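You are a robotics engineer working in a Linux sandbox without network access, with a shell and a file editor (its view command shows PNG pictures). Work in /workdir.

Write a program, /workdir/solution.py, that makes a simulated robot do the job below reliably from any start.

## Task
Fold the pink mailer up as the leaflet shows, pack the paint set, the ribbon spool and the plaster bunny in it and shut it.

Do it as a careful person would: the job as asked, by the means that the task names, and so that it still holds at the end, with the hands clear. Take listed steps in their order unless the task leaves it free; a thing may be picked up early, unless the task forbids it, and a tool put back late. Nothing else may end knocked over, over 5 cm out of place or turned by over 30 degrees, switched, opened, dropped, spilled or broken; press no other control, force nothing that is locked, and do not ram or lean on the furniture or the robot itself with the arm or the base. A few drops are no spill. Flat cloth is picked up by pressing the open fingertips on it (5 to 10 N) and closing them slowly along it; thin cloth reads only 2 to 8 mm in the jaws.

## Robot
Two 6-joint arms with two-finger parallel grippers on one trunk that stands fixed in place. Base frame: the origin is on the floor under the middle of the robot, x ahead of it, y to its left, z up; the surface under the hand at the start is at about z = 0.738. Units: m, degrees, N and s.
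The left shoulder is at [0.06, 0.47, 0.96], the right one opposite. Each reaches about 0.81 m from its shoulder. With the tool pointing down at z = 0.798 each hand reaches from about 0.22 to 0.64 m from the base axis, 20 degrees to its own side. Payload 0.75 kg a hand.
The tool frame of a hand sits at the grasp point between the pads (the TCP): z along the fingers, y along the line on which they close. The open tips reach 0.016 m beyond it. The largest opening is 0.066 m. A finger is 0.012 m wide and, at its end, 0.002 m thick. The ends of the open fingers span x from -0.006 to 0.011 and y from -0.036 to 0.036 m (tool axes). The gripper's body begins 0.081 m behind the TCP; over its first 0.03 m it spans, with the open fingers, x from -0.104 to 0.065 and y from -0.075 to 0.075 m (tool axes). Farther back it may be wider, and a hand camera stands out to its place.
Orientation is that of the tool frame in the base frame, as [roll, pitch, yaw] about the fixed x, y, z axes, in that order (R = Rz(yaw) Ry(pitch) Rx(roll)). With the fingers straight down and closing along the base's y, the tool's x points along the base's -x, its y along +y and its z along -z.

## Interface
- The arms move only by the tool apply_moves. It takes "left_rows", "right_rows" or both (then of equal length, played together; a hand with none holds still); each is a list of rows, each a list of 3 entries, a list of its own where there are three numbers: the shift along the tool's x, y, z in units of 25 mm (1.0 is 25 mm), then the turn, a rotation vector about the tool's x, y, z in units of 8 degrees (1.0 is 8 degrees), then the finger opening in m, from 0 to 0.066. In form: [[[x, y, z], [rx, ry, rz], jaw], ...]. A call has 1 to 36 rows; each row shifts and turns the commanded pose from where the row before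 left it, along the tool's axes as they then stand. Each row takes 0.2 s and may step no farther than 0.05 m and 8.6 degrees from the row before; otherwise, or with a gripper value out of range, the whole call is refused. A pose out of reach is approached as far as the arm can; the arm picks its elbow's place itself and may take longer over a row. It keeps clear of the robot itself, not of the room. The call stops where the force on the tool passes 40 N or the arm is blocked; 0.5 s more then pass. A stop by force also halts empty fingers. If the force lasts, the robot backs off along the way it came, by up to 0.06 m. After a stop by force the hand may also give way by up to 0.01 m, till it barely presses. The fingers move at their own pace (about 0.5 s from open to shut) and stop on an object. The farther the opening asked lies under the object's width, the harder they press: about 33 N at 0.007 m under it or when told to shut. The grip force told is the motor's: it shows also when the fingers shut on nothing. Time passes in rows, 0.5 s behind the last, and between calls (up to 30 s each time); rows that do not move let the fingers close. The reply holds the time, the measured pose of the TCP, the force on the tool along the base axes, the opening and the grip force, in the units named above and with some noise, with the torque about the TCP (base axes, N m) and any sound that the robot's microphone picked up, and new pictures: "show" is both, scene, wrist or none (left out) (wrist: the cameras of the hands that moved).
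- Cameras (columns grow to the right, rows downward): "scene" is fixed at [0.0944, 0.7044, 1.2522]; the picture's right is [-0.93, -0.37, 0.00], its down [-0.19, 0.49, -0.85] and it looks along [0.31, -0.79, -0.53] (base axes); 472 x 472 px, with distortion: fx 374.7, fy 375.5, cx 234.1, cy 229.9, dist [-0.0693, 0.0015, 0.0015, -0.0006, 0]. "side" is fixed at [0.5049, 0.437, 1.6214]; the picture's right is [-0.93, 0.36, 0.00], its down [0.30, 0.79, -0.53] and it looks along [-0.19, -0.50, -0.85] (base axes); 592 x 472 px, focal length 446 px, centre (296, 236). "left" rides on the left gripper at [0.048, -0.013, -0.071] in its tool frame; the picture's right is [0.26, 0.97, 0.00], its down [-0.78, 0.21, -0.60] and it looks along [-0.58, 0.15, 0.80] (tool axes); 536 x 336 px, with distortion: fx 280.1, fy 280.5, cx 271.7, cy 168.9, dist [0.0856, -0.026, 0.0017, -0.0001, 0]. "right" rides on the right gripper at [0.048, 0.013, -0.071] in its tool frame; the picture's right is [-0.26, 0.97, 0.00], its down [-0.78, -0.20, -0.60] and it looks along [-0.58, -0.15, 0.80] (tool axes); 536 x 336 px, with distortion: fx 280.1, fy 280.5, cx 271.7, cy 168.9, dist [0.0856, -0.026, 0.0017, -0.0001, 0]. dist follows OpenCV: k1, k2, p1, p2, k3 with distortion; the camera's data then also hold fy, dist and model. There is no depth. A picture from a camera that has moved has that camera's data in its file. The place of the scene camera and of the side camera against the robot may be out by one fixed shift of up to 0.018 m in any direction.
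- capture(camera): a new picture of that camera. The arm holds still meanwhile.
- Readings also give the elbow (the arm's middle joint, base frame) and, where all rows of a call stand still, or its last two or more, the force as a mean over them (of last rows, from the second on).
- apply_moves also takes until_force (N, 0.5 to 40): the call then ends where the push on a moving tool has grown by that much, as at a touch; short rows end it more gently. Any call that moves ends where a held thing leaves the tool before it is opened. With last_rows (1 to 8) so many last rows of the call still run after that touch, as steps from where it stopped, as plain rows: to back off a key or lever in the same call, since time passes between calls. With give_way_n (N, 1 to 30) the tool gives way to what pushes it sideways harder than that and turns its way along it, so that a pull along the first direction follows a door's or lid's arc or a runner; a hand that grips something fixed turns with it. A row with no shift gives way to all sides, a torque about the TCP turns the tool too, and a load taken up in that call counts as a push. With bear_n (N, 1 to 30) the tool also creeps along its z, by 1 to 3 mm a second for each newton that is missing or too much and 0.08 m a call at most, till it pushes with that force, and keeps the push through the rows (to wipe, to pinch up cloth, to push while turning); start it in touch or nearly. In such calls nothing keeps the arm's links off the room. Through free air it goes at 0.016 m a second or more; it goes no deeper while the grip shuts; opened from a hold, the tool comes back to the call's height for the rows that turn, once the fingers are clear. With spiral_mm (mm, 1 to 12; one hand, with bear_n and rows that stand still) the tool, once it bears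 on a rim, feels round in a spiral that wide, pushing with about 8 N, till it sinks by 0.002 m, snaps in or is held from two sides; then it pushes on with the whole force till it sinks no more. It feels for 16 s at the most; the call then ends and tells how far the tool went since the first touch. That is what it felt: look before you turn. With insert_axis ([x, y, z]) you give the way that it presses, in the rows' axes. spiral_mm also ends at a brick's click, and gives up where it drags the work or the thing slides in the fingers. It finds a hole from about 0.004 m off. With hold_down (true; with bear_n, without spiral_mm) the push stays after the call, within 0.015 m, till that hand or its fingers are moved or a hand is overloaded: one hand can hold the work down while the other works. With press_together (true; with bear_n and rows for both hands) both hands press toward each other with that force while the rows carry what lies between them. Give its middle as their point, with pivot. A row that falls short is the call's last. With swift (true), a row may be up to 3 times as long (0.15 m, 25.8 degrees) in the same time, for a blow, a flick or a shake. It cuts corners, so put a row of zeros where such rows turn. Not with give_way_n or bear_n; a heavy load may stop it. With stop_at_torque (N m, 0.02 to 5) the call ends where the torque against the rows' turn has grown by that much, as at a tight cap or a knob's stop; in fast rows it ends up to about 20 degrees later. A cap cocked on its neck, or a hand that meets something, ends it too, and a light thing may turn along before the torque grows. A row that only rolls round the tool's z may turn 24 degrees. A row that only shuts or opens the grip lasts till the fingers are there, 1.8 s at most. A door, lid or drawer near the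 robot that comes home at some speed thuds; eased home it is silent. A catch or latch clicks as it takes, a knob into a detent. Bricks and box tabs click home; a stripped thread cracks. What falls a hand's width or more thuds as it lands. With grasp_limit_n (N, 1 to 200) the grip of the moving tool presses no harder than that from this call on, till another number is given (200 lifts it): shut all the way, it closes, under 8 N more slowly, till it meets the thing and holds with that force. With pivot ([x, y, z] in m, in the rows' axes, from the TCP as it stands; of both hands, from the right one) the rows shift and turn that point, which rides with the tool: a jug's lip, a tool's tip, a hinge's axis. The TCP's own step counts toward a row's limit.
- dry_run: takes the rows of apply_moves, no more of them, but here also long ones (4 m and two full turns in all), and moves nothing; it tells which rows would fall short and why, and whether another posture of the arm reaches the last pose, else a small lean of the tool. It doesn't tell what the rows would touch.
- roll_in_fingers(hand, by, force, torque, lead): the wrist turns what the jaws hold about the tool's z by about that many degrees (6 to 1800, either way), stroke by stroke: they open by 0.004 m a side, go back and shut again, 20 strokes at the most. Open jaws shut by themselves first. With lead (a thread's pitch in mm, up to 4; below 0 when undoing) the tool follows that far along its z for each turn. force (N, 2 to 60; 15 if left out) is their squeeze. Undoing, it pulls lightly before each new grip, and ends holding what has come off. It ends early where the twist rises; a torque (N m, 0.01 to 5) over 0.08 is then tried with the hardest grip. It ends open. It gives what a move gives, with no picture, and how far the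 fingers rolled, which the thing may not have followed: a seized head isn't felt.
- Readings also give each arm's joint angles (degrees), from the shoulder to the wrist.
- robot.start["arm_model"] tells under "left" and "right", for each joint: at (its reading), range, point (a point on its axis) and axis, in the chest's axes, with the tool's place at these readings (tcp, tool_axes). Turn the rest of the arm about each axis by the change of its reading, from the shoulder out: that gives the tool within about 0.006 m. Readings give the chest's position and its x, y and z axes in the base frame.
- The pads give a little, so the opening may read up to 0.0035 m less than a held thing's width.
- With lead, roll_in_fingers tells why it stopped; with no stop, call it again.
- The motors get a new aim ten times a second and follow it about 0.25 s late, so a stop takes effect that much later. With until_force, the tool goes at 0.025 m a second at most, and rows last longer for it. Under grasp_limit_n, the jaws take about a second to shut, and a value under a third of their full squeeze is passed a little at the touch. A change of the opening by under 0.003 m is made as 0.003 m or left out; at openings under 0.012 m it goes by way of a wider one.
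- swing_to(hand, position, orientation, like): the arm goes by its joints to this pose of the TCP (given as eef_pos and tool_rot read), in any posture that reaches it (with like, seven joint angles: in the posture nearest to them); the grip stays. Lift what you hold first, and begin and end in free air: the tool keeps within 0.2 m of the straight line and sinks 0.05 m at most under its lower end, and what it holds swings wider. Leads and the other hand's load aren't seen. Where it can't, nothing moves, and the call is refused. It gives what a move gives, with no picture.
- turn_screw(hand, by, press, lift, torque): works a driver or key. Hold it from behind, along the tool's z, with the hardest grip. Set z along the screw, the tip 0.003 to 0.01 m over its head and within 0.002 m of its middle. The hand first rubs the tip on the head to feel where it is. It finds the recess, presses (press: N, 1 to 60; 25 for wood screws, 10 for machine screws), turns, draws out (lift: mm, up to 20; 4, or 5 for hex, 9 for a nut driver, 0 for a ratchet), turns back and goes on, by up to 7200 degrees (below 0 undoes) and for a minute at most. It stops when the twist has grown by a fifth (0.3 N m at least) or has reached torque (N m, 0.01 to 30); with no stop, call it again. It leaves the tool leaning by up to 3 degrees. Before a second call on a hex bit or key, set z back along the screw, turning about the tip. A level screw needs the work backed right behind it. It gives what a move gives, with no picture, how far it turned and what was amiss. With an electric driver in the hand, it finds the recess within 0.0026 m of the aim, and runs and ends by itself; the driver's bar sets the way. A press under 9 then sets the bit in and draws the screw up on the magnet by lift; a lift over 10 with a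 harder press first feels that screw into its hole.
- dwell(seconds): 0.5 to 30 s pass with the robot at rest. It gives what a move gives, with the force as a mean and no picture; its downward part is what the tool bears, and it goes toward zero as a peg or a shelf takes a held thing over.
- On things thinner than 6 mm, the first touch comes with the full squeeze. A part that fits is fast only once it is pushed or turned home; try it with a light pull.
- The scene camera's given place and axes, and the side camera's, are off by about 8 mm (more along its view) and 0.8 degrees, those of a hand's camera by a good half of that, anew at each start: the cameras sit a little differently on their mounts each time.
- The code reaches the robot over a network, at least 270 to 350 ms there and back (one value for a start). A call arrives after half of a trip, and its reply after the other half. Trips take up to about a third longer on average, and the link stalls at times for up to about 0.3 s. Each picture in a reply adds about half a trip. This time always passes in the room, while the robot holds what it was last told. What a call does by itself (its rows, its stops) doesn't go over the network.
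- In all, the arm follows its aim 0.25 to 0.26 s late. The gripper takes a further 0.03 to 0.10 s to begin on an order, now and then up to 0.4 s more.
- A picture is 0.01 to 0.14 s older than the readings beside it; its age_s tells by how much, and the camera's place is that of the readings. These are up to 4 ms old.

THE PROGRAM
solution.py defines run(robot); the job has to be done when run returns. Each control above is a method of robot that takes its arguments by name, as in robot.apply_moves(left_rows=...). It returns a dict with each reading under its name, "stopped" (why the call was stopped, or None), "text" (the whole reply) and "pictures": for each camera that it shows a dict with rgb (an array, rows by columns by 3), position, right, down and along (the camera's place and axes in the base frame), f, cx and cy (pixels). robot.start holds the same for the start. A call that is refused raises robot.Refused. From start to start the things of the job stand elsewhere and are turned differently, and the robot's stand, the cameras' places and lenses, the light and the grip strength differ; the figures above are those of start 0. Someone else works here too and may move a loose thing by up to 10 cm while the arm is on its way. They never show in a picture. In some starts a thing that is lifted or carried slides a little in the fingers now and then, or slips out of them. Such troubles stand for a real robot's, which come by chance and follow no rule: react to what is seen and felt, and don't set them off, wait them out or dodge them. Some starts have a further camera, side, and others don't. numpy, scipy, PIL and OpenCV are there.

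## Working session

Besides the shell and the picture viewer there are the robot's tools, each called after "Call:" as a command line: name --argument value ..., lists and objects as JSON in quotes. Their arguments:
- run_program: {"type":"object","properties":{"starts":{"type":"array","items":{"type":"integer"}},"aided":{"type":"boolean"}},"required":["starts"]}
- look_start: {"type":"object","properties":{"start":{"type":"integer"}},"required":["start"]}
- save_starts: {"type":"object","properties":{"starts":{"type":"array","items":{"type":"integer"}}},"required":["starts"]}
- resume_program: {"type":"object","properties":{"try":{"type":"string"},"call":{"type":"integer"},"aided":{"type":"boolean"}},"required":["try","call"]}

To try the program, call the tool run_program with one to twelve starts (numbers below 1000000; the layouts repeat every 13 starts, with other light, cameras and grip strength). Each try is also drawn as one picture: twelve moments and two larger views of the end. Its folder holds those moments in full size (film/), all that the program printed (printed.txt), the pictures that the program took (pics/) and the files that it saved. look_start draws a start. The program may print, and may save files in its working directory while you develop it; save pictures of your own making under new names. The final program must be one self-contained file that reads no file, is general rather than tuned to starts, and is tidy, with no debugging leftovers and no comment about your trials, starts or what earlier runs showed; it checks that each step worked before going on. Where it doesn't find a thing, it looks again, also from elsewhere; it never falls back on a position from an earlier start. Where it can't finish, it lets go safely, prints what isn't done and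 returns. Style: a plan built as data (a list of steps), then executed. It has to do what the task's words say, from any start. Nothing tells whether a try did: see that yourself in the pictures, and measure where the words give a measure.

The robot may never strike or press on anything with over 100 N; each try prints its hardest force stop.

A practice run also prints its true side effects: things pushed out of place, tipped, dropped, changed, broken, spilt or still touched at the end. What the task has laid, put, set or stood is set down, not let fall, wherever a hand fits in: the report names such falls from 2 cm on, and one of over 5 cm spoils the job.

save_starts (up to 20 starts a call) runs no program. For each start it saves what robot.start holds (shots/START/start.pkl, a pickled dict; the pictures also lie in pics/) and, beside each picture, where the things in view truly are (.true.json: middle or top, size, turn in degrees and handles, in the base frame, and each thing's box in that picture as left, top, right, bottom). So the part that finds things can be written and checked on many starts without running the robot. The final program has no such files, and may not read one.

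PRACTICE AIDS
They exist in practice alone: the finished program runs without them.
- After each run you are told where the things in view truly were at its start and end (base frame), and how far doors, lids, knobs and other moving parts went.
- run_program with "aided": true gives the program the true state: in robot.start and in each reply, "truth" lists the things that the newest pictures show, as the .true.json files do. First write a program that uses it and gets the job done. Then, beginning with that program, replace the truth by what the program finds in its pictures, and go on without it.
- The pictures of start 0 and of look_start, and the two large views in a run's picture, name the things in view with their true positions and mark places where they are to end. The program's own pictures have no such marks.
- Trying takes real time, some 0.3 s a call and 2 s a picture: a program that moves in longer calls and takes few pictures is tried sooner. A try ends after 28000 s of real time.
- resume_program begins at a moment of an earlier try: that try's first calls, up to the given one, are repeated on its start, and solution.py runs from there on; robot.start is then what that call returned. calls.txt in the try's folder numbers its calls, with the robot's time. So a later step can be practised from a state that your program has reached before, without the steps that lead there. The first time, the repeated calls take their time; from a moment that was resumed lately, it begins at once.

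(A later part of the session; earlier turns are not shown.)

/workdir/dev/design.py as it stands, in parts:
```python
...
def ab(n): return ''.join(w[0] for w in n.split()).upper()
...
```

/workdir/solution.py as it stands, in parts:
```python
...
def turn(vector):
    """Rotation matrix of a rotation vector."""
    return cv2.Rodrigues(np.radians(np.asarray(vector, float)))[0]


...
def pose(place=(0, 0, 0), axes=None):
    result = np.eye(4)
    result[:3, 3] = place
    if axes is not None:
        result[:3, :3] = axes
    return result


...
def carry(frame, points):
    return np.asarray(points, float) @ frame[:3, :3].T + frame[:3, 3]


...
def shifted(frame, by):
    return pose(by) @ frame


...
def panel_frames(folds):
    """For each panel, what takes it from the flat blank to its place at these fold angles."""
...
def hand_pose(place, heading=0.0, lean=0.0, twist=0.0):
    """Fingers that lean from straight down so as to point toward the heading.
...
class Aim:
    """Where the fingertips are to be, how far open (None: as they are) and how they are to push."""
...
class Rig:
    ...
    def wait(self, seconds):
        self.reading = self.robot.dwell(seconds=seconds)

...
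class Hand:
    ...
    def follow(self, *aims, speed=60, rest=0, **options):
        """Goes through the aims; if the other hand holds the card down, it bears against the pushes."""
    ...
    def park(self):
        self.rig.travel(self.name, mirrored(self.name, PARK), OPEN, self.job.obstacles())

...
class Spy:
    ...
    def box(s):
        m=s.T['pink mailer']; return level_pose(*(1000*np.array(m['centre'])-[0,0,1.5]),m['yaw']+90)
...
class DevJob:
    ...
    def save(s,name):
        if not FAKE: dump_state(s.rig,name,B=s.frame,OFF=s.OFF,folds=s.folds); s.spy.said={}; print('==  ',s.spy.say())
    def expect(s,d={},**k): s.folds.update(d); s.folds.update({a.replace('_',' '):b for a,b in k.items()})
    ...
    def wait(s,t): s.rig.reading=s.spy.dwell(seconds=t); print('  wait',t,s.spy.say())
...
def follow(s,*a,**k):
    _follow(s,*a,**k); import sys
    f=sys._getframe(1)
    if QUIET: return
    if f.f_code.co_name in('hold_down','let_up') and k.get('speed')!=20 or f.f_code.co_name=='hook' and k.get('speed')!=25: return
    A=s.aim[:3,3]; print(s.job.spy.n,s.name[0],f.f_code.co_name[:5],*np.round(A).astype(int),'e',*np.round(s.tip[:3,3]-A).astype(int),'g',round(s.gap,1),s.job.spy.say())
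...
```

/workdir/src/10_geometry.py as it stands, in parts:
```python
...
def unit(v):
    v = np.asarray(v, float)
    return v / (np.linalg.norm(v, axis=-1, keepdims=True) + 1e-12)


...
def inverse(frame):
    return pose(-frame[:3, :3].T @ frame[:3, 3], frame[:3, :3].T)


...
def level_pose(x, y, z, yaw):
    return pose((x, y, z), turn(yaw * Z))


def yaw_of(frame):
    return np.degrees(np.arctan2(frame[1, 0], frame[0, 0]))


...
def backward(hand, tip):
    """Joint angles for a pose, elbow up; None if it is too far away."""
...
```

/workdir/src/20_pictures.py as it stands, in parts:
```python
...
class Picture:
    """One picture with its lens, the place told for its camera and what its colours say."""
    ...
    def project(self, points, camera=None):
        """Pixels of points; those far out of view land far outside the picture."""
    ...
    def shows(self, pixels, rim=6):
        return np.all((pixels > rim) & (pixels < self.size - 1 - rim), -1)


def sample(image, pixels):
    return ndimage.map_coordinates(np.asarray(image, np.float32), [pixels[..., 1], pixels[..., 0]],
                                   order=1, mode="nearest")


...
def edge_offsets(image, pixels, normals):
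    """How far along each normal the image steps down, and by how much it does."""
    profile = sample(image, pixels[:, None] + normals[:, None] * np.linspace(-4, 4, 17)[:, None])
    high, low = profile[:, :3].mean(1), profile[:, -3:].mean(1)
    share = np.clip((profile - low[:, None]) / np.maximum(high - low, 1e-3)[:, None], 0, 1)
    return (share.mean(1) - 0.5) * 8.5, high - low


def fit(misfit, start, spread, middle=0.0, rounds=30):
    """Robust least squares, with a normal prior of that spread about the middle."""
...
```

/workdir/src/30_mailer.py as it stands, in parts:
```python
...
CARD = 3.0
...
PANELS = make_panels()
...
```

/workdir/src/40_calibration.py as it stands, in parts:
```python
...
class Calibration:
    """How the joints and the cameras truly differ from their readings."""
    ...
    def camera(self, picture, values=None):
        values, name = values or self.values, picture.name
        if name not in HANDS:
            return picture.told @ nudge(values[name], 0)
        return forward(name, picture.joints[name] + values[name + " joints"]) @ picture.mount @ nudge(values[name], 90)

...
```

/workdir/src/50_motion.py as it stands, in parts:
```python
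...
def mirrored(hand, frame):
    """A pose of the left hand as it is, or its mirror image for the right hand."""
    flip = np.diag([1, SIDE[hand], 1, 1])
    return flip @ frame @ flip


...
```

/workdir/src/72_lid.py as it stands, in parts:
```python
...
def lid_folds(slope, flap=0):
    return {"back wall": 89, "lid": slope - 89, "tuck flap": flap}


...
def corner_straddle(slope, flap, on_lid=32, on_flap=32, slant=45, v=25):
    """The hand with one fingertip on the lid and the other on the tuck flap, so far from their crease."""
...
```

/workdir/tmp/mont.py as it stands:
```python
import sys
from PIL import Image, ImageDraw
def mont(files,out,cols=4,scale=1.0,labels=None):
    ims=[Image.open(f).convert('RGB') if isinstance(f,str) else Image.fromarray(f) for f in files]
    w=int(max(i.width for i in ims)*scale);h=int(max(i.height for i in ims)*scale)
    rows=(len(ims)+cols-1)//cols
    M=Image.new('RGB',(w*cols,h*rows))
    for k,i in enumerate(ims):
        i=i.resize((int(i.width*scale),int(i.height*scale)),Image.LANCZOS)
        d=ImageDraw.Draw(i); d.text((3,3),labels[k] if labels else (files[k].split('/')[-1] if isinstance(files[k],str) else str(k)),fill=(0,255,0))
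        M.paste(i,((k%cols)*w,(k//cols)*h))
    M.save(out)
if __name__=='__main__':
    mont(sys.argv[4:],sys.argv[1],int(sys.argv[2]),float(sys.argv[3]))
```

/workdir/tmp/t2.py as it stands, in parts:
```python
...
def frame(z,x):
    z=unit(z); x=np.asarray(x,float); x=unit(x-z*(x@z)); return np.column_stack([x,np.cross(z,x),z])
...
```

```bash
cd /workdir && ./outs "" 130
```

```text
## 058_start9
338 r hold_ -61 42 45 e 3 -1 3 g 31.7 @367,29,1 BW90 FW90 LBE90 LFE90 LIW90 LLW87 LOW90 LWT89 L-61 RBE90 RFE90 RIW91 RLW85 ROW90 R
339 r grip -61 42 45 e 3 -3 3 g 2.2 @369,29,1 t1
340 r hold_ -61 42 45 e 3 -3 3 g 2.2 
342 r let_g -58 39 48 e 1 -1 1 g 2.2 @342,66,11
343 r grip -58 39 48 e 1 -1 2 g 30.1 @341,66,11 t0 L-60
344 r let_g -59 65 92 e -2 1 2 g 30.1 
== state placed at call 345
==   @341,66,11 BW90 FW90 LBE90 LFE90 LIW90 LLW87 LOW90 LWT89 L-60 RBE90 RFE90 RIW91 RLW85 ROW90 RWT88 TF77
347 l raise 99 83 132 e 1 0 1 g 30.1 @342,66,11 t1
348 l grip 99 83 132 e 1 0 0 g 1.9 @342,64,11 LLW88 TF76
349 l raise 99 83 132 e 1 0 -1 g 1.9 t0 L-61
350 l raise 73 83 142 e 1 0 1 g 1.9 @343,64,12 L-40
351 l raise 45 83 142 e -1 0 3 g 1.9 @344,63,13 BW91 LLW86 L-18
352 l raise 19 83 131 e 0 -1 4 g 1.9 @347,63,14 t1 L6
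353 l raise 0 83 111 e -1 -3 2 g 2.2 @345,63,13 t3 BW90 LLW87 L32 RLW87
354 l raise 0 83 111 e -1 -2 1 g 2.2 
355 l raise 9 83 123 e 1 1 1 g 1.9 @350,66,12 t0 L18 RLW86 TF75
356 l let_g 11 83 124 e 1 0 0 g 1.9 @349,66,12 t1 LLW88 L17 TF74
357 l grip 11 83 124 e 1 0 0 g 30.1 t0 LLW87 L8 RLW85
358 l let_g -26 84 140 e 0 1 -1 g 30.1 
  locate off [8. 1.]
== state lid at call 358
==   @349,66,12 BW90 FW90 LBE90 LFE90 LIW90 LLW87 LOW90 LWT89 L8 RBE90 RFE90 RIW91 RLW85 ROW90 RWT88 TF74
361 l shut_ 31 25 170 e 1 1 0 g 64.0 
362 l shut_ 31 25 168 e 1 0 -2 g 49.3 @350,66,12 L9 TF92
363 l shut_ 14 25 155 e -3 1 -2 g 41.0 @354,68,11 L25 TF106
364 l shut_ 2 25 143 e -3 1 0 g 38.4 @355,68,11 L35 RLW88 TF110
365 l shut_ -9 25 132 e -2 2 1 g 34.6 @356,69,12 BW91 LLW88 L43 TF114
366 l shut_ -19 25 119 e -1 1 0 g 34.6 @358,71,12 L54 TF112
367 l shut_ -26 25 104 e -1 2 -1 g 34.6 @361,73,13 LLW89 L64 RLW89 TF108
368 l shut_ -31 25 89 e 0 1 -1 g 33.9 @362,74,13 L73 TF107
== state entry at call 368
==   @362,74,13 BW91 FW90 LBE90 LFE90 LIW90 LLW89 LOW90 LWT89 L73 RBE90 RFE90 RIW91 RLW89 ROW90 RWT88 TF107
```

```bash
cd /workdir
cat >> src/72_lid.py <<'E'


def lid_press(slope, jaw, lean=0, slant=25, force=2):
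    """The hand with its rear fingertip on the lid."""
    place = carry(panel_frames(lid_folds(slope))["lid"], (210, 25, 0))
    axes = turn(-lean * Y) @ turn(-slant * X) @ hand_pose(place, twist=90)[:3, :3]
    return Aim(pose(place, axes) @ pose((0, -jaw / 2, 0)), jaw, -force * Z)


def press_lid(job):
    hand = job.left
    hand.follow(lid_press(160, 38, 15, 30), lid_press(160, 60), speed=30)
    for slope in (165, 170, 175, 180):
        job.expect(lid_folds(slope, 90))
        hand.follow(lid_press(slope, 60), speed=20)
    for force in (5, 10, 15):
        hand.follow(lid_press(180, 60, force=force), rest=5)
    hand.follow(hand.tip)
    hand.follow(shifted(hand.tip, 10 * Z), speed=20)
    hand.follow(shifted(hand.tip, 60 * Z))
E
cat > dev/exp.py <<'E'
STATE='058_start9/state_entry.pkl'
def body(job):
    print(job.left.aim, lid_press(160,34,38,30).pose)
    press_lid(job); job.wait(10); job.left.park(); job.save('shut')
E
./mk; python3 -c "
import solution as S
print(S.corner_straddle(160,116,slant=30).pose, S.lid_press(160,34,38,30).pose)"; sed -i '/print(job.left.aim/d' dev/exp.py; ./mk
```

```text
calls 13 ok
[[  0.3   0.8   0.5 -31.1]
 [  0.9   0.   -0.5  25. ]
 [ -0.4   0.6  -0.7  88.9]
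 [  0.    0.    0.    1. ]] [[  0.3   0.8   0.5 -29.7]
 [  0.9  -0.   -0.5  25. ]
 [ -0.4   0.6  -0.7  89.5]
 [  0.    0.    0.    1. ]]
calls 13 ok
```

Call:
resume_program --try "058_start9" --call 368 --aided true

```text
start 9: the program ran to its end; ended at 993 s after 13 calls; force stops 0; side effects: none; picture: runs/059_start9/film.png
truly, at the start (base frame, m): pink mailer middle [0.335, -0.019, 0.742], turned -77.0 degrees; paint set middle [0.558, -0.388, 0.757], turned -171.0 degrees; pink mailer inside top [0.339, -0.018, 0.744], turned -77.0 degrees; ribbon spool middle [0.55, -0.318, 0.756], turned -174.0 degrees; plaster bunny middle [0.566, -0.468, 0.776], turned -84.0 degrees; pink mailer back wall middle [0.426, 0.001, 0.742], turned to -0.0 degrees (shut 90.0, open 0.0); pink mailer left outer wall middle [0.307, 0.106, 0.742], turned to -0.0 degrees (shut 90.0, open 0.0); pink mailer left back ear middle [0.4, 0.114, 0.742], turned to 0.0 degrees (shut 90.0, open 0.0); pink mailer front wall middle [0.244, -0.04, 0.742], turned to 0.0 degrees (shut 90.0, open 0.0); pink mailer left wall top middle [0.299, 0.143, 0.742], turned to 0.0 degrees (shut 90.0, open 0.0); pink mailer left front ear middle [0.22, 0.074, 0.742], turned to -0.0 degrees (shut 90.0, open 0.0); pink mailer right outer wall middle [0.363, -0.144, 0.742], turned to -0.0 degrees (shut 90.0, open 0.0); pink mailer right back ear middle [0.45, -0.113, 0.742], turned to 0.0 degrees (shut 90.0, open 0.0); pink mailer lid middle [0.516, 0.021, 0.742], turned to -0.0 degrees (shut 90.0, open 0.0); pink mailer left inner wall middle [0.291, 0.179, 0.742], turned to 0.0 degrees (shut 90.0, open 0.0); pink mailer right front ear middle [0.27, -0.153, 0.742], turned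 to -0.0 degrees (shut 90.0, open 0.0)
truly, at the end (base frame, m): pink mailer middle [0.355, 0.075, 0.742], turned -76.0 degrees; paint set middle [0.558, -0.388, 0.757], turned -171.0 degrees; pink mailer inside top [0.359, 0.075, 0.744], turned -76.0 degrees; ribbon spool middle [0.55, -0.318, 0.756], turned -174.0 degrees; plaster bunny middle [0.566, -0.468, 0.776], turned -84.0 degrees; pink mailer left wall top middle [0.333, 0.162, 0.812], turned to 89.1 degrees (shut 90.0, open 0.0); pink mailer left outer wall middle [0.333, 0.165, 0.777], turned to 89.6 degrees (shut 90.0, open 0.0); pink mailer left lid wing middle [0.336, 0.155, 0.783], turned to 89.2 degrees (shut 90.0, open 0.0); pink mailer left inner wall middle [0.334, 0.158, 0.778], turned to 90.3 degrees (shut 90.0, open 0.0); pink mailer lid middle [0.355, 0.075, 0.809], turned to 91.2 degrees (shut 90.0, open 0.0); pink mailer back wall middle [0.412, 0.089, 0.777], turned to 91.1 degrees (shut 90.0, open 0.0); packing tray middle [0.558, -0.393, 0.747], turned -174.0 degrees; pink mailer tuck flap middle [0.3, 0.061, 0.776], turned to 88.4 degrees (shut 90.0, open 0.0); pink mailer front wall middle [0.297, 0.06, 0.777], turned to 89.3 degrees (shut 90.0, open 0.0); pink mailer right wall top middle [0.377, -0.013, 0.812], turned to 88.2 degrees (shut 90.0, open 0.0); pink mailer right outer wall middle [0.378, -0.016, 0.777], turned to 89.6 degrees (shut 90.0, open 0.0)
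truly, parts that move: pink mailer back wall turns from 90 (shut) to 0 (open) degrees: -0 at the start, -0 to 91.1 on the way, 91.1 at the end; pink mailer left outer wall turns from 90 (shut) to 0 (open) degrees: -0 at the start, -0 to 89.6 on the way, 89.6 at the end; pink mailer left back ear turns from 90 (shut) to 0 (open) degrees: 0 at the start, 0 to 0 on the way, 0 at the end; pink mailer front wall turns from 90 (shut) to 0 (open) degrees: 0 at the start, 0 to 89.5 on the way, 89.3 at the end; pink mailer left wall top turns from 90 (shut) to 0 (open) degrees: 0 at the start, 0 to 89.1 on the way, 89.1 at the end; pink mailer left front ear turns from 90 (shut) to 0 (open) degrees: -0 at the start, -0 to -0 on the way, -0 at the end; pink mailer right outer wall turns from 90 (shut) to 0 (open) degrees: -0 at the start, -0 to 89.6 on the way, 89.6 at the end; pink mailer right back ear turns from 90 (shut) to 0 (open) degrees: 0 at the start, 0 to 89.5 on the way, 89.5 at the end
```

```bash
cd /workdir && ./outs "" 150
```

```text
## 059_start9
369 l press -46 25 100 e 3 3 -1 g 60.5 @358,75,14 BW91 FW90 LBE90 LFE90 LIW90 LLW89 LOW90 LWT89 L72 RBE90 RFE90 RIW91 RLW89 ROW90 RWT88 TF103
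370 l press -49 25 93 e 2 1 1 g 60.5 @358,74,14 L76 TF101
371 l press -50 25 86 e 2 1 0 g 60.5 @357,74,14 L81 TF98
372 l press -51 25 79 e 1 1 1 g 60.5 @356,73,14 FW89 L86 TF94
373 l press -52 25 72 e 1 1 1 g 60.5 L90 TF89
374 l press -52 25 72 e 0 1 -1 g 60.5 @355,74,14 L91 TF88
375 l press -52 25 72 e 0 2 -1 g 60.8 
376 l press -52 25 72 e 0 2 -1 g 60.8 
377 l press -52 27 71 e 0 0 0 g 60.2 
378 l press -52 27 81 e 2 0 2 g 60.5 @355,75,14
379 l press -49 26 143 e 2 2 1 g 60.5 
  wait 10 
== state shut at call 381
==   @355,75,14 BW91 FW89 LBE90 LFE90 LIW90 LLW89 LOW90 LWT89 L91 RBE90 RFE90 RIW91 RLW89 ROW90 RWT88 TF88
```

View /workdir/runs/059_start9/film.png

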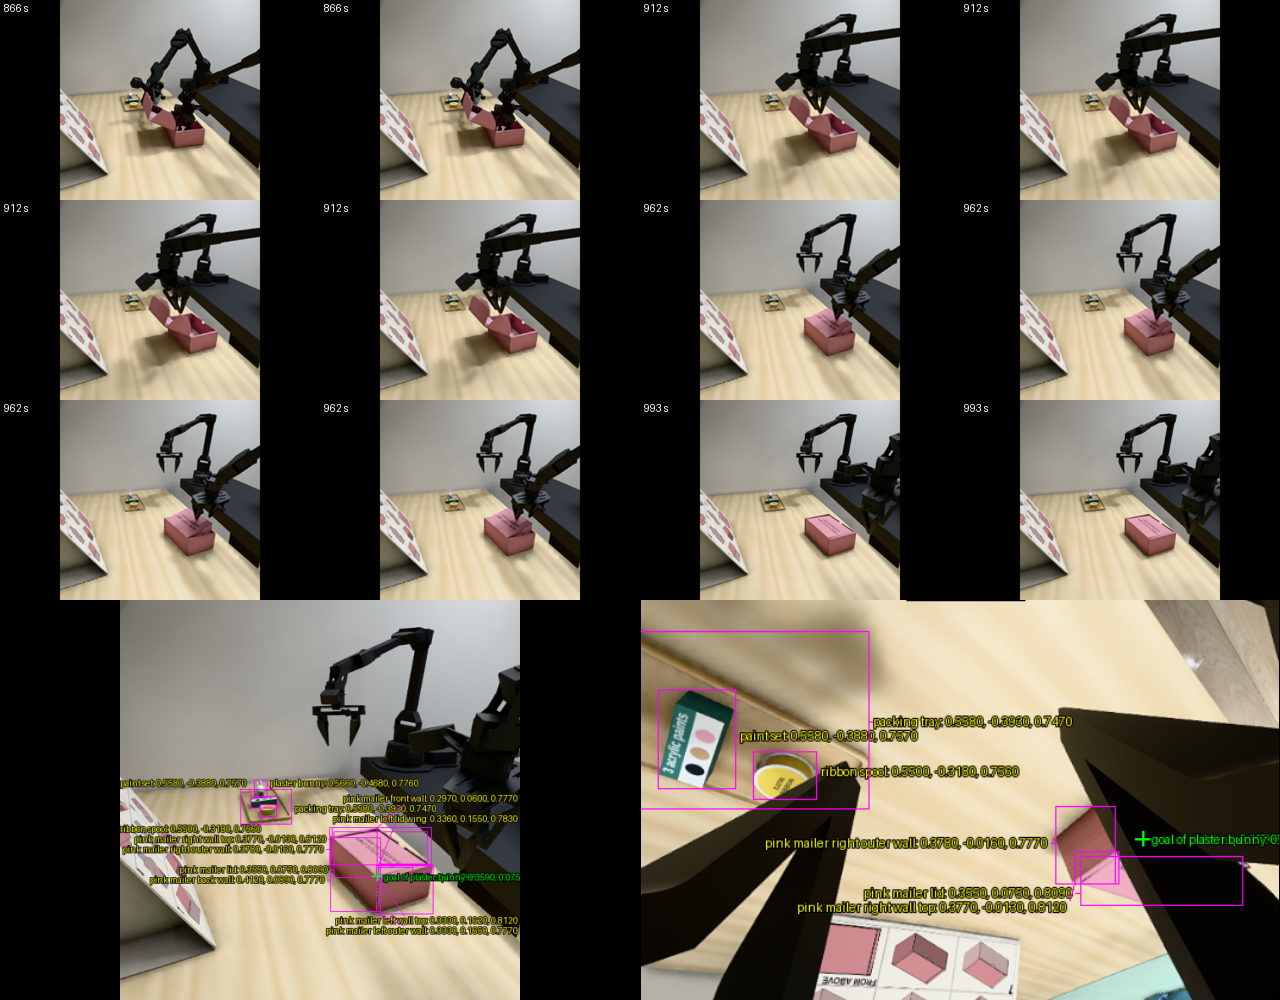

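```bash
cd /workdir
cat dev/vis0.py; python3 - <<'E'
import sys; sys.path[:0]=['dev','.','tmp']
import pickle,numpy as np,cv2,solution as S
from vis0 import truth
from mont import mont
ims=[]
for s in range(13):
    st=pickle.load(open(f'shots/{s}/start.pkl','rb'))
    ims.append(np.asarray(st['pictures']['right']['rgb']))
mont(ims,'tmp/r.png',3,0.75)
E
```

```text
import numpy as np, cv2, pickle, json, glob
def project(cam,P):
    d=np.asarray(P,float)-cam['position']
    z=d@cam['along']; x=d@cam['right']/z; y=d@cam['down']/z
    if 'dist' in cam:
        k1,k2,p1,p2,k3=cam['dist']; r2=x*x+y*y; k=1+k1*r2+k2*r2*r2+k3*r2**3
        x,y=x*k+2*p1*x*y+p2*(r2+2*x*x), y*k+p1*(r2+2*y*y)+2*p2*x*y
    return np.stack([cam['f']*x+cam['cx'],cam.get('fy',cam['f'])*y+cam['cy']],-1)
def truth(s):
    T={}
    for f in glob.glob(f'shots/{s}/pics/*.true.json'):
        for t in json.load(open(f))['things']: T[t['name']]=t
    return T
def mframe(m):
    a=np.radians(m['yaw']+90); return np.array(m['centre']),np.array([[np.cos(a),-np.sin(a),0],[np.sin(a),np.cos(a),0],[0,0,1]])
def rectify(cam,c,R,k=2):
    u=np.arange(330*k,-150*k,-1)/k/1000; v=np.arange(260*k,-260*k,-1)/k/1000
    U,V=np.meshgrid(u,v,indexing='ij'); P=c+np.stack([U,V,0*U+0.0015],-1)@R.T
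    m=project(cam,P).astype(np.float32)
    return cv2.remap(cam['rgb'],m[...,0],m[...,1],cv2.INTER_CUBIC)
```

View /workdir/tmp/r.png

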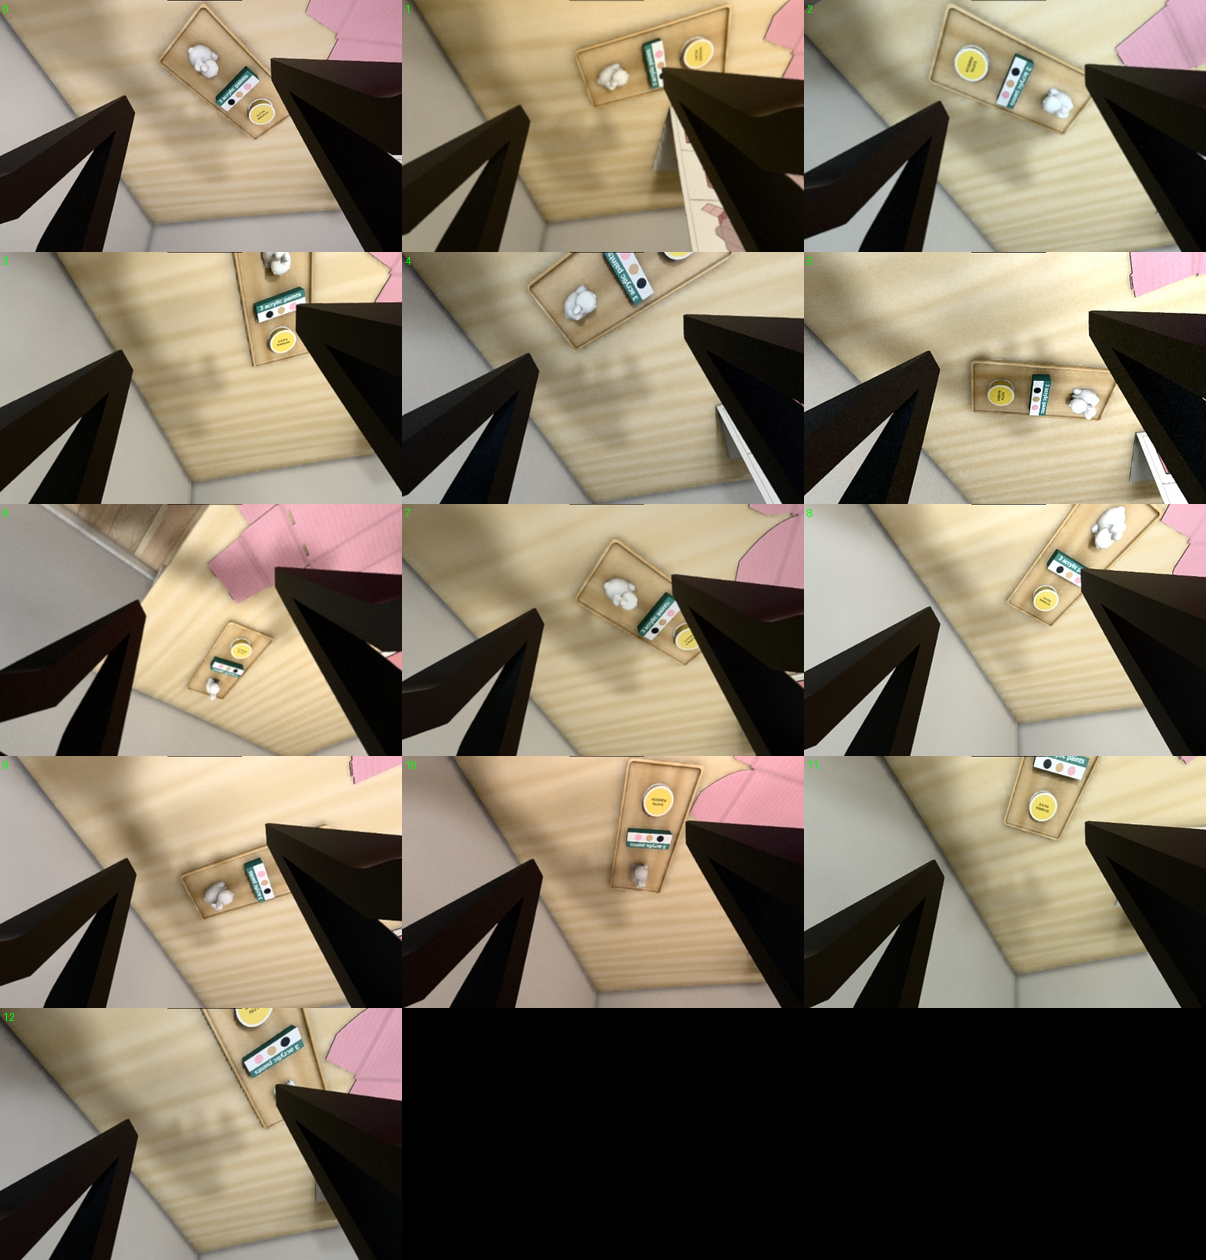

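```bash
cd /workdir && ls runs/054_start11/*.pkl | xargs -n1 basename | tr '\n' ' '; python3 - <<'E'
import sys; sys.path[:0]=['dev','.','tmp']
import pickle,numpy as np,glob
from mont import mont
np.set_printoptions(precision=2,suppress=True)
for s in list(range(13))+[13,14,19]:
    st=pickle.load(open(f'shots/{s}/start.pkl','rb')); print(s,[(n,np.array(p['position']),np.shape(p['rgb'])[:2],round(p['f'])) for n,p in st['pictures'].items() if n in('scene','side')])
fs=sorted(glob.glob('runs/054_start11/shot_*.pkl'),key=lambda f:int(f.split('_')[-1][:-4]))
ims=[]
for f in (fs[3],fs[6],fs[-1]):
    ims+=[np.asarray(p['rgb']) for n,p in pickle.load(open(f,'rb'))['P']]
mont(ims,'tmp/r.png',4,0.65)
E
```

```text
log.pkl shot_105.pkl shot_112.pkl shot_137.pkl shot_161.pkl shot_172.pkl shot_198.pkl shot_206.pkl shot_230.pkl shot_255.pkl shot_279.pkl shot_290.pkl shot_317.pkl shot_334.pkl shot_339.pkl shot_41.pkl shot_68.pkl shot_80.pkl state_back.pkl state_cal.pkl state_ears.pkl state_front.pkl state_left.pkl state_right.pkl state_rleft.pkl state_rright.pkl state_walls.pkl 0 [('scene', array([0.09, 0.7 , 1.25]), (472, 472), 375), ('side', array([0.5 , 0.44, 1.62]), (472, 592), 446)]
1 [('scene', array([0.25, 0.72, 1.11]), (472, 472), 416), ('side', array([-0.07, -0.4 ,  1.56]), (472, 592), 519)]
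2 [('scene', array([0.12, 0.73, 1.12]), (472, 472), 368), ('side', array([0.42, 0.92, 1.63]), (472, 592), 648)]
3 [('scene', array([0.2 , 0.71, 1.12]), (472, 472), 486), ('side', array([0.63, 0.83, 1.62]), (472, 592), 648)]
4 [('scene', array([0.68, 1.06, 1.33]), (472, 472), 594), ('side', array([-0.19,  0.85,  2.14]), (472, 592), 648)]
5 [('scene', array([0.71, 0.75, 1.05]), (472, 472), 429), ('side', array([-0.  , -0.44,  1.57]), (472, 592), 550)]
6 [('scene', array([0.12, 0.84, 1.05]), (472, 472), 443), ('side', array([-0.26,  0.31,  1.88]), (472, 592), 648)]
7 [('scene', array([0.1 , 0.67, 1.18]), (472, 472), 371), ('side', array([0.8 , 0.55, 1.86]), (472, 592), 611)]
8 [('scene', array([0.2 , 0.81, 1.08]), (472, 472), 378), ('side', array([0.27, 0.53, 1.59]), (472, 592), 512)]
9 [('scene', array([0.6 , 0.68, 1.14]), (472, 472), 433), ('side', array([-0.09,  0.25,  1.5 ]), (472, 592), 447)]
10 [('scene', array([0.32, 0.79, 1.21]), (472, 472), 385), ('side', array([0.01, 1.33, 1.71]), (472, 592), 648)]
11 [('scene', array([0.42, 0.73, 1.21]), (472, 472), 418), ('side', array([0.65, 0.68, 1.83]), (472, 592), 648)]
12 [('scene', array([0.06, 0.93, 1.38]), (472, 472), 594), ('side', array([ 0.07, -0.43,  1.56]), (472, 592), 594)]
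13 [('scene', array([0.24, 0.75, 1.23]), (472, 472), 520), ('side', array([0.3 , 1.32, 1.77]), (472, 592), 648)]
14 [('scene', array([0.46, 0.7 , 1.2 ]), (472, 472), 394), ('side', array([0.32, 1.67, 2.05]), (472, 592), 648)]
19 [('scene', array([0.03, 1.11, 1.32]), (472, 472), 594), ('side', array([-0.56,  0.62,  2.05]), (472, 592), 648)]
```

View /workdir/tmp/r.png

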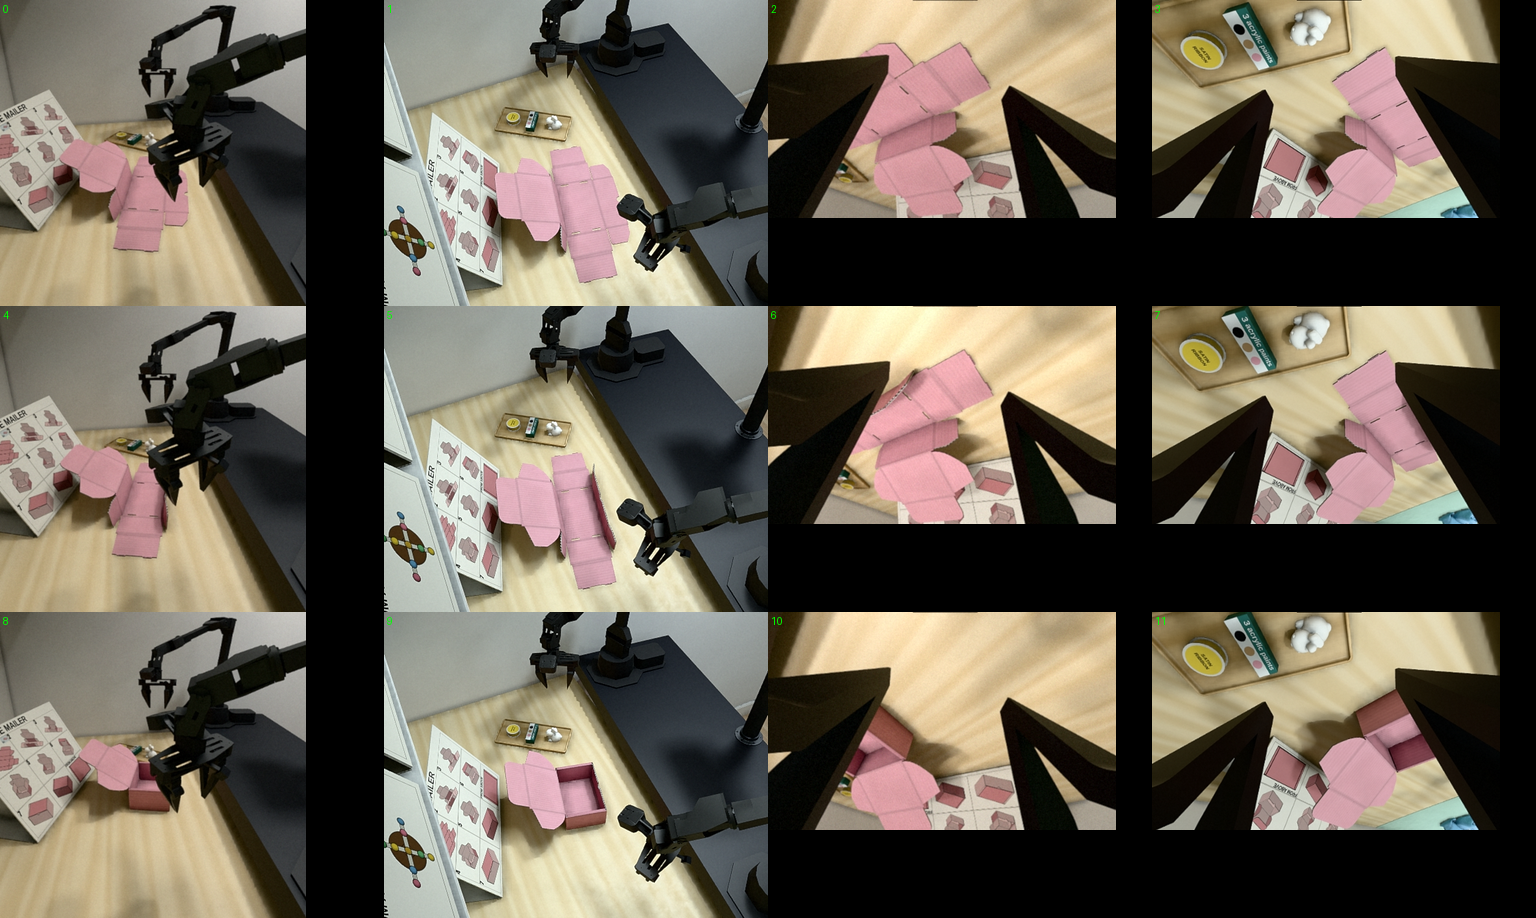

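```bash
cd /workdir && cat > src/42_tracking.py <<'E'


# ---------------------------------------------------------------- following the mailer as it is folded

def search(score, start, spread, rounds=12, size=36):
    """The values near the start that score best, found by a shrinking cloud of guesses."""
    chance, best = np.random.default_rng(0), np.asarray(start, float)
    middle, cloud, top = best, np.diag(np.square(spread)), score(best)
    for _ in range(rounds):
        guesses = chance.multivariate_normal(middle, cloud, size)
        scores = np.array([score(guess) for guess in guesses])
        order = np.argsort(-scores)[:size // 5]
        if scores[order[0]] > top:
            best, top = guesses[order[0]], scores[order[0]]
        kept = np.vstack([guesses[order], best])
        cloud = 0.4 * cloud + 0.6 * (kept - middle).T @ (kept - middle) / len(kept)
        middle = kept.mean(0)
    return best


def silhouette(picture, parts):
    """The mask that convex parts, each given by its corners, cover in a picture."""
    mask = np.zeros(picture.size[::-1], np.uint8)
    pixels = np.round(16 * picture.project(np.vstack(parts))).astype(np.int32)
    for corners in np.split(pixels, np.cumsum([len(part) for part in parts])[:-1]):
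        cv2.fillConvexPoly(mask, cv2.convexHull(corners), 1, shift=4)
    return mask


def support(picture, evidence, parts):
    """The evidence that the parts cover in a picture, in square millimetres."""
    mask = silhouette(picture, parts)
    scale = np.linalg.norm(parts[0].mean(0) - picture.camera[:3, 3]) / picture.focal[0]
    return cv2.mean(evidence, mask)[0] * cv2.countNonZero(mask) * scale ** 2


CREASES = [name for name in PANELS if PANELS[name].parent]


def rim_points(spacing=4.0):
    """Points along the edges of all panels: the panel's number, the point and the edge's direction."""
    rows = []
    for number, panel in enumerate(PANELS.values()):
        for a, b in zip(panel.corners, np.roll(panel.corners, -1, 0)):
            count = int(np.linalg.norm(b - a) / spacing)
            rows += [(number, a + (b - a) * (i + 0.5) / count, unit(b - a)) for i in range(count)]
    return [np.array(column) for column in zip(*rows)]


RIM_PANEL, RIM_POINTS, RIM_DIRECTIONS = rim_points()


class Shape:
    """The mailer at some place on the table, with some fold angles."""

    def __init__(self, values, table):
        self.frame = level_pose(*values[:2], table, values[2])
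        self.folds = dict(zip(CREASES, values[3:]))
        self.frames = np.array([self.frame @ frame for frame in panel_frames(self.folds).values()])

    def parts(self):
        return [carry(frame, panel.corners) for frame, panel in zip(self.frames, PANELS.values())]

    def place(self, panels, points):
        return np.einsum("nij,nj->ni", self.frames[panels, :3, :3], points) + self.frames[panels, :3, 3]


class RimMatch:
    """The points of a shape's rim that make its outline in a picture, and where the picture shows them."""

    def __init__(self, picture, shape):
        self.picture = picture
        sight = picture.camera[:3, 3] - shape.place(RIM_PANEL, RIM_POINTS)
        facing = np.sign((sight * shape.frames[RIM_PANEL, :3, 2]).sum(1, keepdims=True))
        points = RIM_POINTS + facing * CARD / 2 * Z
        pixels = picture.project(shape.place(RIM_PANEL, points))
        along = unit(picture.project(shape.place(RIM_PANEL, points + 0.1 * RIM_DIRECTIONS)) - pixels)
        normals = facing * along[:, ::-1] * (-1, 1)
        mask = silhouette(picture, shape.parts())
        clear = (picture.shows(pixels) & (sample(picture.hidden, pixels) < 0.1) & (sample(mask, pixels - 4 * normals) > 0.9)
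                 & (sample(mask, pixels + 2.2 * normals) + sample(mask, pixels + 5 * normals) < 0.3))
        offset, step = edge_offsets(picture.pinkness, pixels, normals)
        good = (clear & (step > 0.1 * sample(picture.light, pixels - 4 * normals))
                & (sample(picture.pink, pixels - 4 * normals) - sample(picture.pink, pixels + 4 * normals) > 0.8))
        self.panels, self.points, self.normals = RIM_PANEL[good], points[good], normals[good]
        self.pixels, self.expected = (pixels + normals * offset[:, None])[good], clear.sum()
        self.slack = np.hypot(0.4, picture.focal[0] / np.linalg.norm(sight[good], axis=1))

    def misfit(self, shape):
        pixels = self.picture.project(shape.place(self.panels, self.points))
        return ((pixels - self.pixels) * self.normals).sum(1) / self.slack


def track(pictures, frame, folds, reach, doubts):
    """The shape that fits the pictures best, and the share of its outline that they confirm.

    It is sought about that far from the frame, with each fold as far from its angle as its doubt says.
    """
    table = frame[2, 3]
    prior = np.r_[frame[:2, 3], yaw_of(frame), [folds.get(name, 0) for name in CREASES]]
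    spread = np.r_[reach, reach, reach / 2.5, [doubts[name] for name in CREASES]]
    evidences = [((2.0 * picture.pink - 1) * ~picture.dark).astype(np.float32) for picture in pictures]
    loose = np.flatnonzero(np.r_[1, 1, 1, spread[3:] > 5])

    def filled(some):
        values = prior.copy()
        values[loose] = some
        return values

    def score(some):
        parts = Shape(filled(some), table).parts()
        return (sum(support(*pair, parts) for pair in zip(pictures, evidences))
                - 60 * np.square((filled(some) - prior) / spread).sum())

    def misfit(values):
        shape = Shape(values, table)
        return np.concatenate([match.misfit(shape) for match in matches])

    values = filled(search(score, prior[loose], spread[loose], 6 + 2 * len(loose)))
    for width in (3, 2, 1, 1):
        matches = [RimMatch(picture, Shape(values, table)) for picture in pictures]
        values = fit(lambda x: misfit(x) / width, values, spread / 3, prior, 6)
    confirmed = (np.abs(misfit(values)) < 2).sum() / max(60, sum(match.expected for match in matches))
    return Shape(values, table), confirmed
E
cat > dev/vt.py <<'E'
"""vt.py glob [cams] [reach] [wide]: tracker against truth on saved shots"""
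import sys,glob,pickle,time; sys.path[:0]=['/workdir','/workdir/dev','/workdir/tmp']
import numpy as np, solution as S, cv2
from design import ab
np.set_printoptions(precision=1,suppress=True)
def load(f,cams=('scene','side','left','right')):
    d=pickle.load(open(f,'rb')); C=S.Calibration(); C.values=d['values']; P=[]
    for n,p in d['P']:
        if n in cams: P.append(S.Picture(n,p,d['reading'])); P[-1].camera=C.camera(P[-1])
    return d,P
def draw(P,shape,out='/workdir/tmp/r.png'):
    from mont import mont
    ims=[]
    for p in P:
        im=p.rgb.copy(); m=S.RimMatch(p,shape)
        cv2.drawContours(im,cv2.findContours(S.silhouette(p,shape.parts()),cv2.RETR_LIST,1)[0],-1,(0,0,255),1)
        for q,e in zip(m.pixels,m.misfit(shape)): cv2.circle(im,tuple(np.round(q).astype(int).tolist()),1,(0,255,0) if abs(e)<2 else (255,0,0),-1)
        ims.append(im)
    mont(ims,out,2,1.0)
if __name__=='__main__':
    cams=sys.argv[2].split(',') if len(sys.argv)>2 and sys.argv[2] else ('scene','side','left','right'); reach=float(sys.argv[3]) if len(sys.argv)>3 else 15
    rng=np.random.default_rng(1)
    for f in sorted(glob.glob('/workdir/runs/'+sys.argv[1]),key=lambda f:(f.split('/')[-2],int(f.split('_')[-1][:-4]))):
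        d,P=load(f,cams); B=d['B']; true=d['true']
        doubts={n:(4 if abs(true.get(n,0))>3 else 1) for n in S.CREASES}
        if true.get('back wall',0)>3: doubts.update({'back wall':8,'lid':8})
        folds={n:true.get(n,0)+rng.normal()*doubts[n]*0.7 for n in S.CREASES}
        t=time.time(); sh,q=S.track(P,B@S.level_pose(*rng.normal(size=2)*reach*.8,0,rng.normal()*reach/3),folds,reach,doubts)
        E=S.inverse(B)@sh.frame
        print(f.split('runs/')[1][4:-4],f'q{q:.2f}',np.r_[E[:2,3],S.yaw_of(E)],' '.join(f'{ab(n)}{a-true.get(n,0):+.0f}' for n,a in sh.folds.items() if abs(a-true.get(n,0))>2.5),f'{time.time()-t:.1f}s')
E
./mk; python3 dev/vt.py '054_start11/shot_*'
```

```text
calls 13 ok
start11/shot_41 q0.99 [ 0.4  0.4 -0. ]  0.6s
start11/shot_68 q0.97 [-0.  -0.6 -0.6] LBE-7 0.6s
start11/shot_80 q0.94 [-0.3 -1.  -0.5] LBE-3 0.8s
start11/shot_105 q0.95 [-0.6 -1.8  0.1]  0.8s
start11/shot_112 q0.94 [-0.5 -0.8  0.1]  0.8s
start11/shot_137 q0.91 [-0.7 -1.3 -0.1]  0.8s
start11/shot_161 q0.95 [-0.7 -1.9  0.2] RFE+7 0.8s
start11/shot_172 q0.91 [ 0.2 -1.3 -0.1]  0.8s
start11/shot_198 q0.95 [-0.5 -1.8 -0.1] LFE-3 0.8s
start11/shot_206 q0.94 [-0.6 -1.8 -0.1]  0.8s
start11/shot_230 q0.95 [-0.7 -1.7 -0.3] RFE+5 RBE+6 0.8s
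start11/shot_255 q0.91 [-0.1 -1.4 -0.2]  0.8s
start11/shot_279 q0.93 [-0.8 -0.3  0.3] LBE-6 RBE-3 RIW-5 0.8s
start11/shot_290 q0.94 [-1.  -1.1 -0.3] RIW-5 0.8s
start11/shot_317 q0.89 [-2.2 -0.6 -0.5] L+3 LFE-5 LOW+9 0.8s
start11/shot_334 q0.88 [-0.5 -1.6 -0.7] LFE-5 LBE-6 LWT+5 0.8s
start11/shot_339 q0.94 [-0.2 -1.3 -0.8] RWT-5 RIW+4 0.8s
```

```bash
cd /workdir && python3 dev/vt.py '054_start0/shot_*' scene,left,right 50 | cut -c1-90; python3 - <<'E'
import sys; sys.path[:0]=['dev','.']
from vt import *
d,P=load('runs/054_start11/shot_161.pkl')
for p in P[2:]:
  for view in (((370,290,985),-90,8,105),((350,290,985),-90,8,112),((390,290,985),-90,8,100)):
    T=S.mirrored(p.name,S.hand_pose(*view)); cam=T@p.mount
    print(p.name,S.backward(p.name,T),np.round(p.project(np.array([(370,20,780),(370,257,740),(370,-217,740),(580,20,890),(270,20,740.)]),cam)).astype(int).tolist())
E
```

```text
start0/shot_39 q0.99 [ 0.7 -0.4  0. ]  0.5s
start0/shot_67 q0.93 [ 0.8 -3.9 -0.5] LBE-7 0.5s
start0/shot_79 q0.96 [ 0.5 -0.2 -0.8]  0.6s
start0/shot_105 q0.94 [-0.1 -0.5 -0.4]  0.6s
start0/shot_114 q0.92 [-0.1 -0.2 -0.3] L+3 0.6s
start0/shot_138 q0.92 [-0.9 -0.1 -0.3]  0.6s
start0/shot_162 q0.94 [ 0.7 -0.8 -0.7] RFE+3 0.6s
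start0/shot_173 q0.92 [ 0.1 -0.9  0.1]  0.6s
start0/shot_199 q0.91 [ 0.3 -0.4 -0.4] LFE-3 0.6s
start0/shot_207 q0.88 [-0.8  0.1 -0.3]  0.6s
start0/shot_231 q0.96 [-0.1 -0.2 -0.5] RFE+5 RBE+6 0.6s
start0/shot_258 q0.97 [ 0.6 -1.1  0.3]  0.6s
start0/shot_283 q0.90 [ 0.9 -1.8 -0.4] FW-3 BW-3 L+5 LBE-6 RBE-3 RIW-3 0.7s
start0/shot_294 q0.93 [-0.3 -0.9 -0.2] L+3 RIW-4 0.6s
start0/shot_320 q0.92 [ 0.5 -2.5  0.1] RFE+3 0.7s
start0/shot_347 q0.83 [-0.9 -1.  -0.5]  0.6s
start0/shot_352 q0.81 [-0.9 -1.4 -0.5] RWT-4 RIW+4 0.6s
left [ 26.2  -1.3 103.3   7.4  74.6 -50.6] [[191, 175], [272, 11], [159, 230], [312, 291], [131, 129]]
left [ 27.7  -4.5 107.    7.4  73.9 -42.2] [[184, 173], [288, 25], [141, 224], [294, 297], [127, 120]]
left [ 24.8   2.   99.4   7.5  75.4 -56.9] [[191, 176], [254, 1], [169, 233], [320, 285], [130, 134]]
right [ 26.2  -1.3 103.3   7.4  74.6 -50.6] [[361, 190], [389, 238], [289, 46], [248, 299], [417, 146]]
right [ 27.7  -4.5 107.    7.4  73.9 -42.2] [[370, 187], [409, 231], [278, 55], [267, 304], [424, 137]]
right [ 24.8   2.   99.4   7.5  75.4 -56.9] [[359, 191], [378, 241], [303, 39], [238, 294], [416, 152]]
```

```bash
cd /workdir
python3 - <<'E'
import sys; sys.path[:0]=['dev','.','tmp']
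import pickle,numpy as np,cv2,json,glob,solution as S
np.set_printoptions(precision=2,suppress=True,linewidth=200)
for s in range(0,20):
    st=pickle.load(open(f'shots/{s}/start.pkl','rb')); p=S.Picture('right',st['pictures']['right'],st)
    L=np.log(p.smooth+8); c=np.stack([L[...,1]-L[...,0],L[...,2]-L[...,1]],-1)
    g=np.stack([*np.meshgrid(np.arange(250,600,10),np.arange(-450,450,10)),np.full((90,35),739)],-1).reshape(-1,3); px=p.project(g); px=px[p.shows(px)].astype(int)
    ok=~(p.pink|p.dark)[px[:,1],px[:,0]]; v=c[px[ok,1],px[ok,0]]; ref=np.median(v,0); c-=ref
    out=f'{s} ref{ref} tab{np.percentile(v-ref,[10,90],axis=0)[:,1]}'
    for t in json.load(open(glob.glob(f'shots/{s}/pics/*right.true.json')[0]))['things']:
        if 'box' not in t or 'mailer' in t['name']: continue
        l,tp,r,b=np.clip(np.array(t['box']).astype(int),0,None); C=c[tp:b,l:r].reshape(-1,2); li=p.light[tp:b,l:r].ravel()
        if len(C)<400: continue
        C=C[li>45]
        if len(C)<200: continue
        if 'bunny' in t['name']: out+=f' bun{np.percentile(C,[75,95],axis=0)[:,1]}'
        if 'spool' in t['name']: m=C[:,1]<np.percentile(C[:,1],25); out+=f' yel{np.median(C[m],0)}'
        if 'paint' in t['name']: m=C[:,0]>np.percentile(C[:,0],85); out+=f' teal{np.median(C[m],0)}'
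        if 'tray' in t['name']: m=C[:,0]<np.percentile(C[:,0],40); out+=f' tray{np.median(C[m],0)}'
    if s<14: print(out)
E
```

```text
0 ref[-0.1  -0.19] tab[-0.11  0.07] teal[0.63 0.14] yel[ 0.   -0.37] bun[0.2  0.21] tray[-0.05 -0.07]
1 ref[-0.13 -0.31] tab[-0.13  0.09] teal[0.46 0.15] yel[ 0.   -0.36] bun[0.21 0.22] tray[-0.06 -0.12]
2 ref[-0.03 -0.18] tab[-0.08  0.07] teal[0.39 0.19] yel[-0.   -0.54] bun[0.2  0.21] tray[-0.04 -0.06]
3 ref[-0.09 -0.23] tab[-0.1   0.06] teal[0.69 0.12] yel[ 0.01 -0.5 ] bun[0.2  0.22]
4 ref[-0.06 -0.17] tab[-0.08  0.04] teal[0.48 0.18] yel[-0.   -0.39] bun[0.19 0.2 ] tray[-0.05 -0.06]
5 ref[-0.06 -0.19] tab[-0.16  0.06] teal[0.81 0.12] yel[-0.04 -0.84] bun[0.19 0.2 ] tray[-0.08 -0.15]
6 ref[-0.1  -0.21] tab[-0.06  0.16] teal[ 0.57 -0.01] yel[ 0.   -0.43] bun[0.16 0.18]
7 ref[-0.09 -0.23] tab[-0.11  0.06] teal[0.61 0.13] yel[-0.01 -0.44] bun[0.2  0.21] tray[-0.05 -0.08]
8 ref[-0.07 -0.21] tab[-0.09  0.07] teal[0.51 0.17] yel[-0.   -0.44] bun[0.21 0.21]
9 ref[-0.11 -0.18] tab[-0.08  0.04] teal[0.49 0.13] bun[0.15 0.17]
10 ref[-0.16 -0.25] tab[-0.09  0.06] teal[0.58 0.11] yel[ 0.01 -0.45] bun[0.19 0.21]
11 ref[-0.06 -0.23] tab[-0.09  0.04] teal[0.4  0.19] yel[-0.01 -0.46] tray[-0.05 -0.07]
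12 ref[-0.08 -0.19] tab[-0.07  0.04] teal[0.47 0.16] yel[ 0.   -0.37] bun[0.11 0.19] tray[-0.05 -0.05]
13 ref[-0.13 -0.25] tab[-0.13  0.12] teal[0.66 0.12] yel[-0.01 -0.49] bun[0.2  0.22]
```

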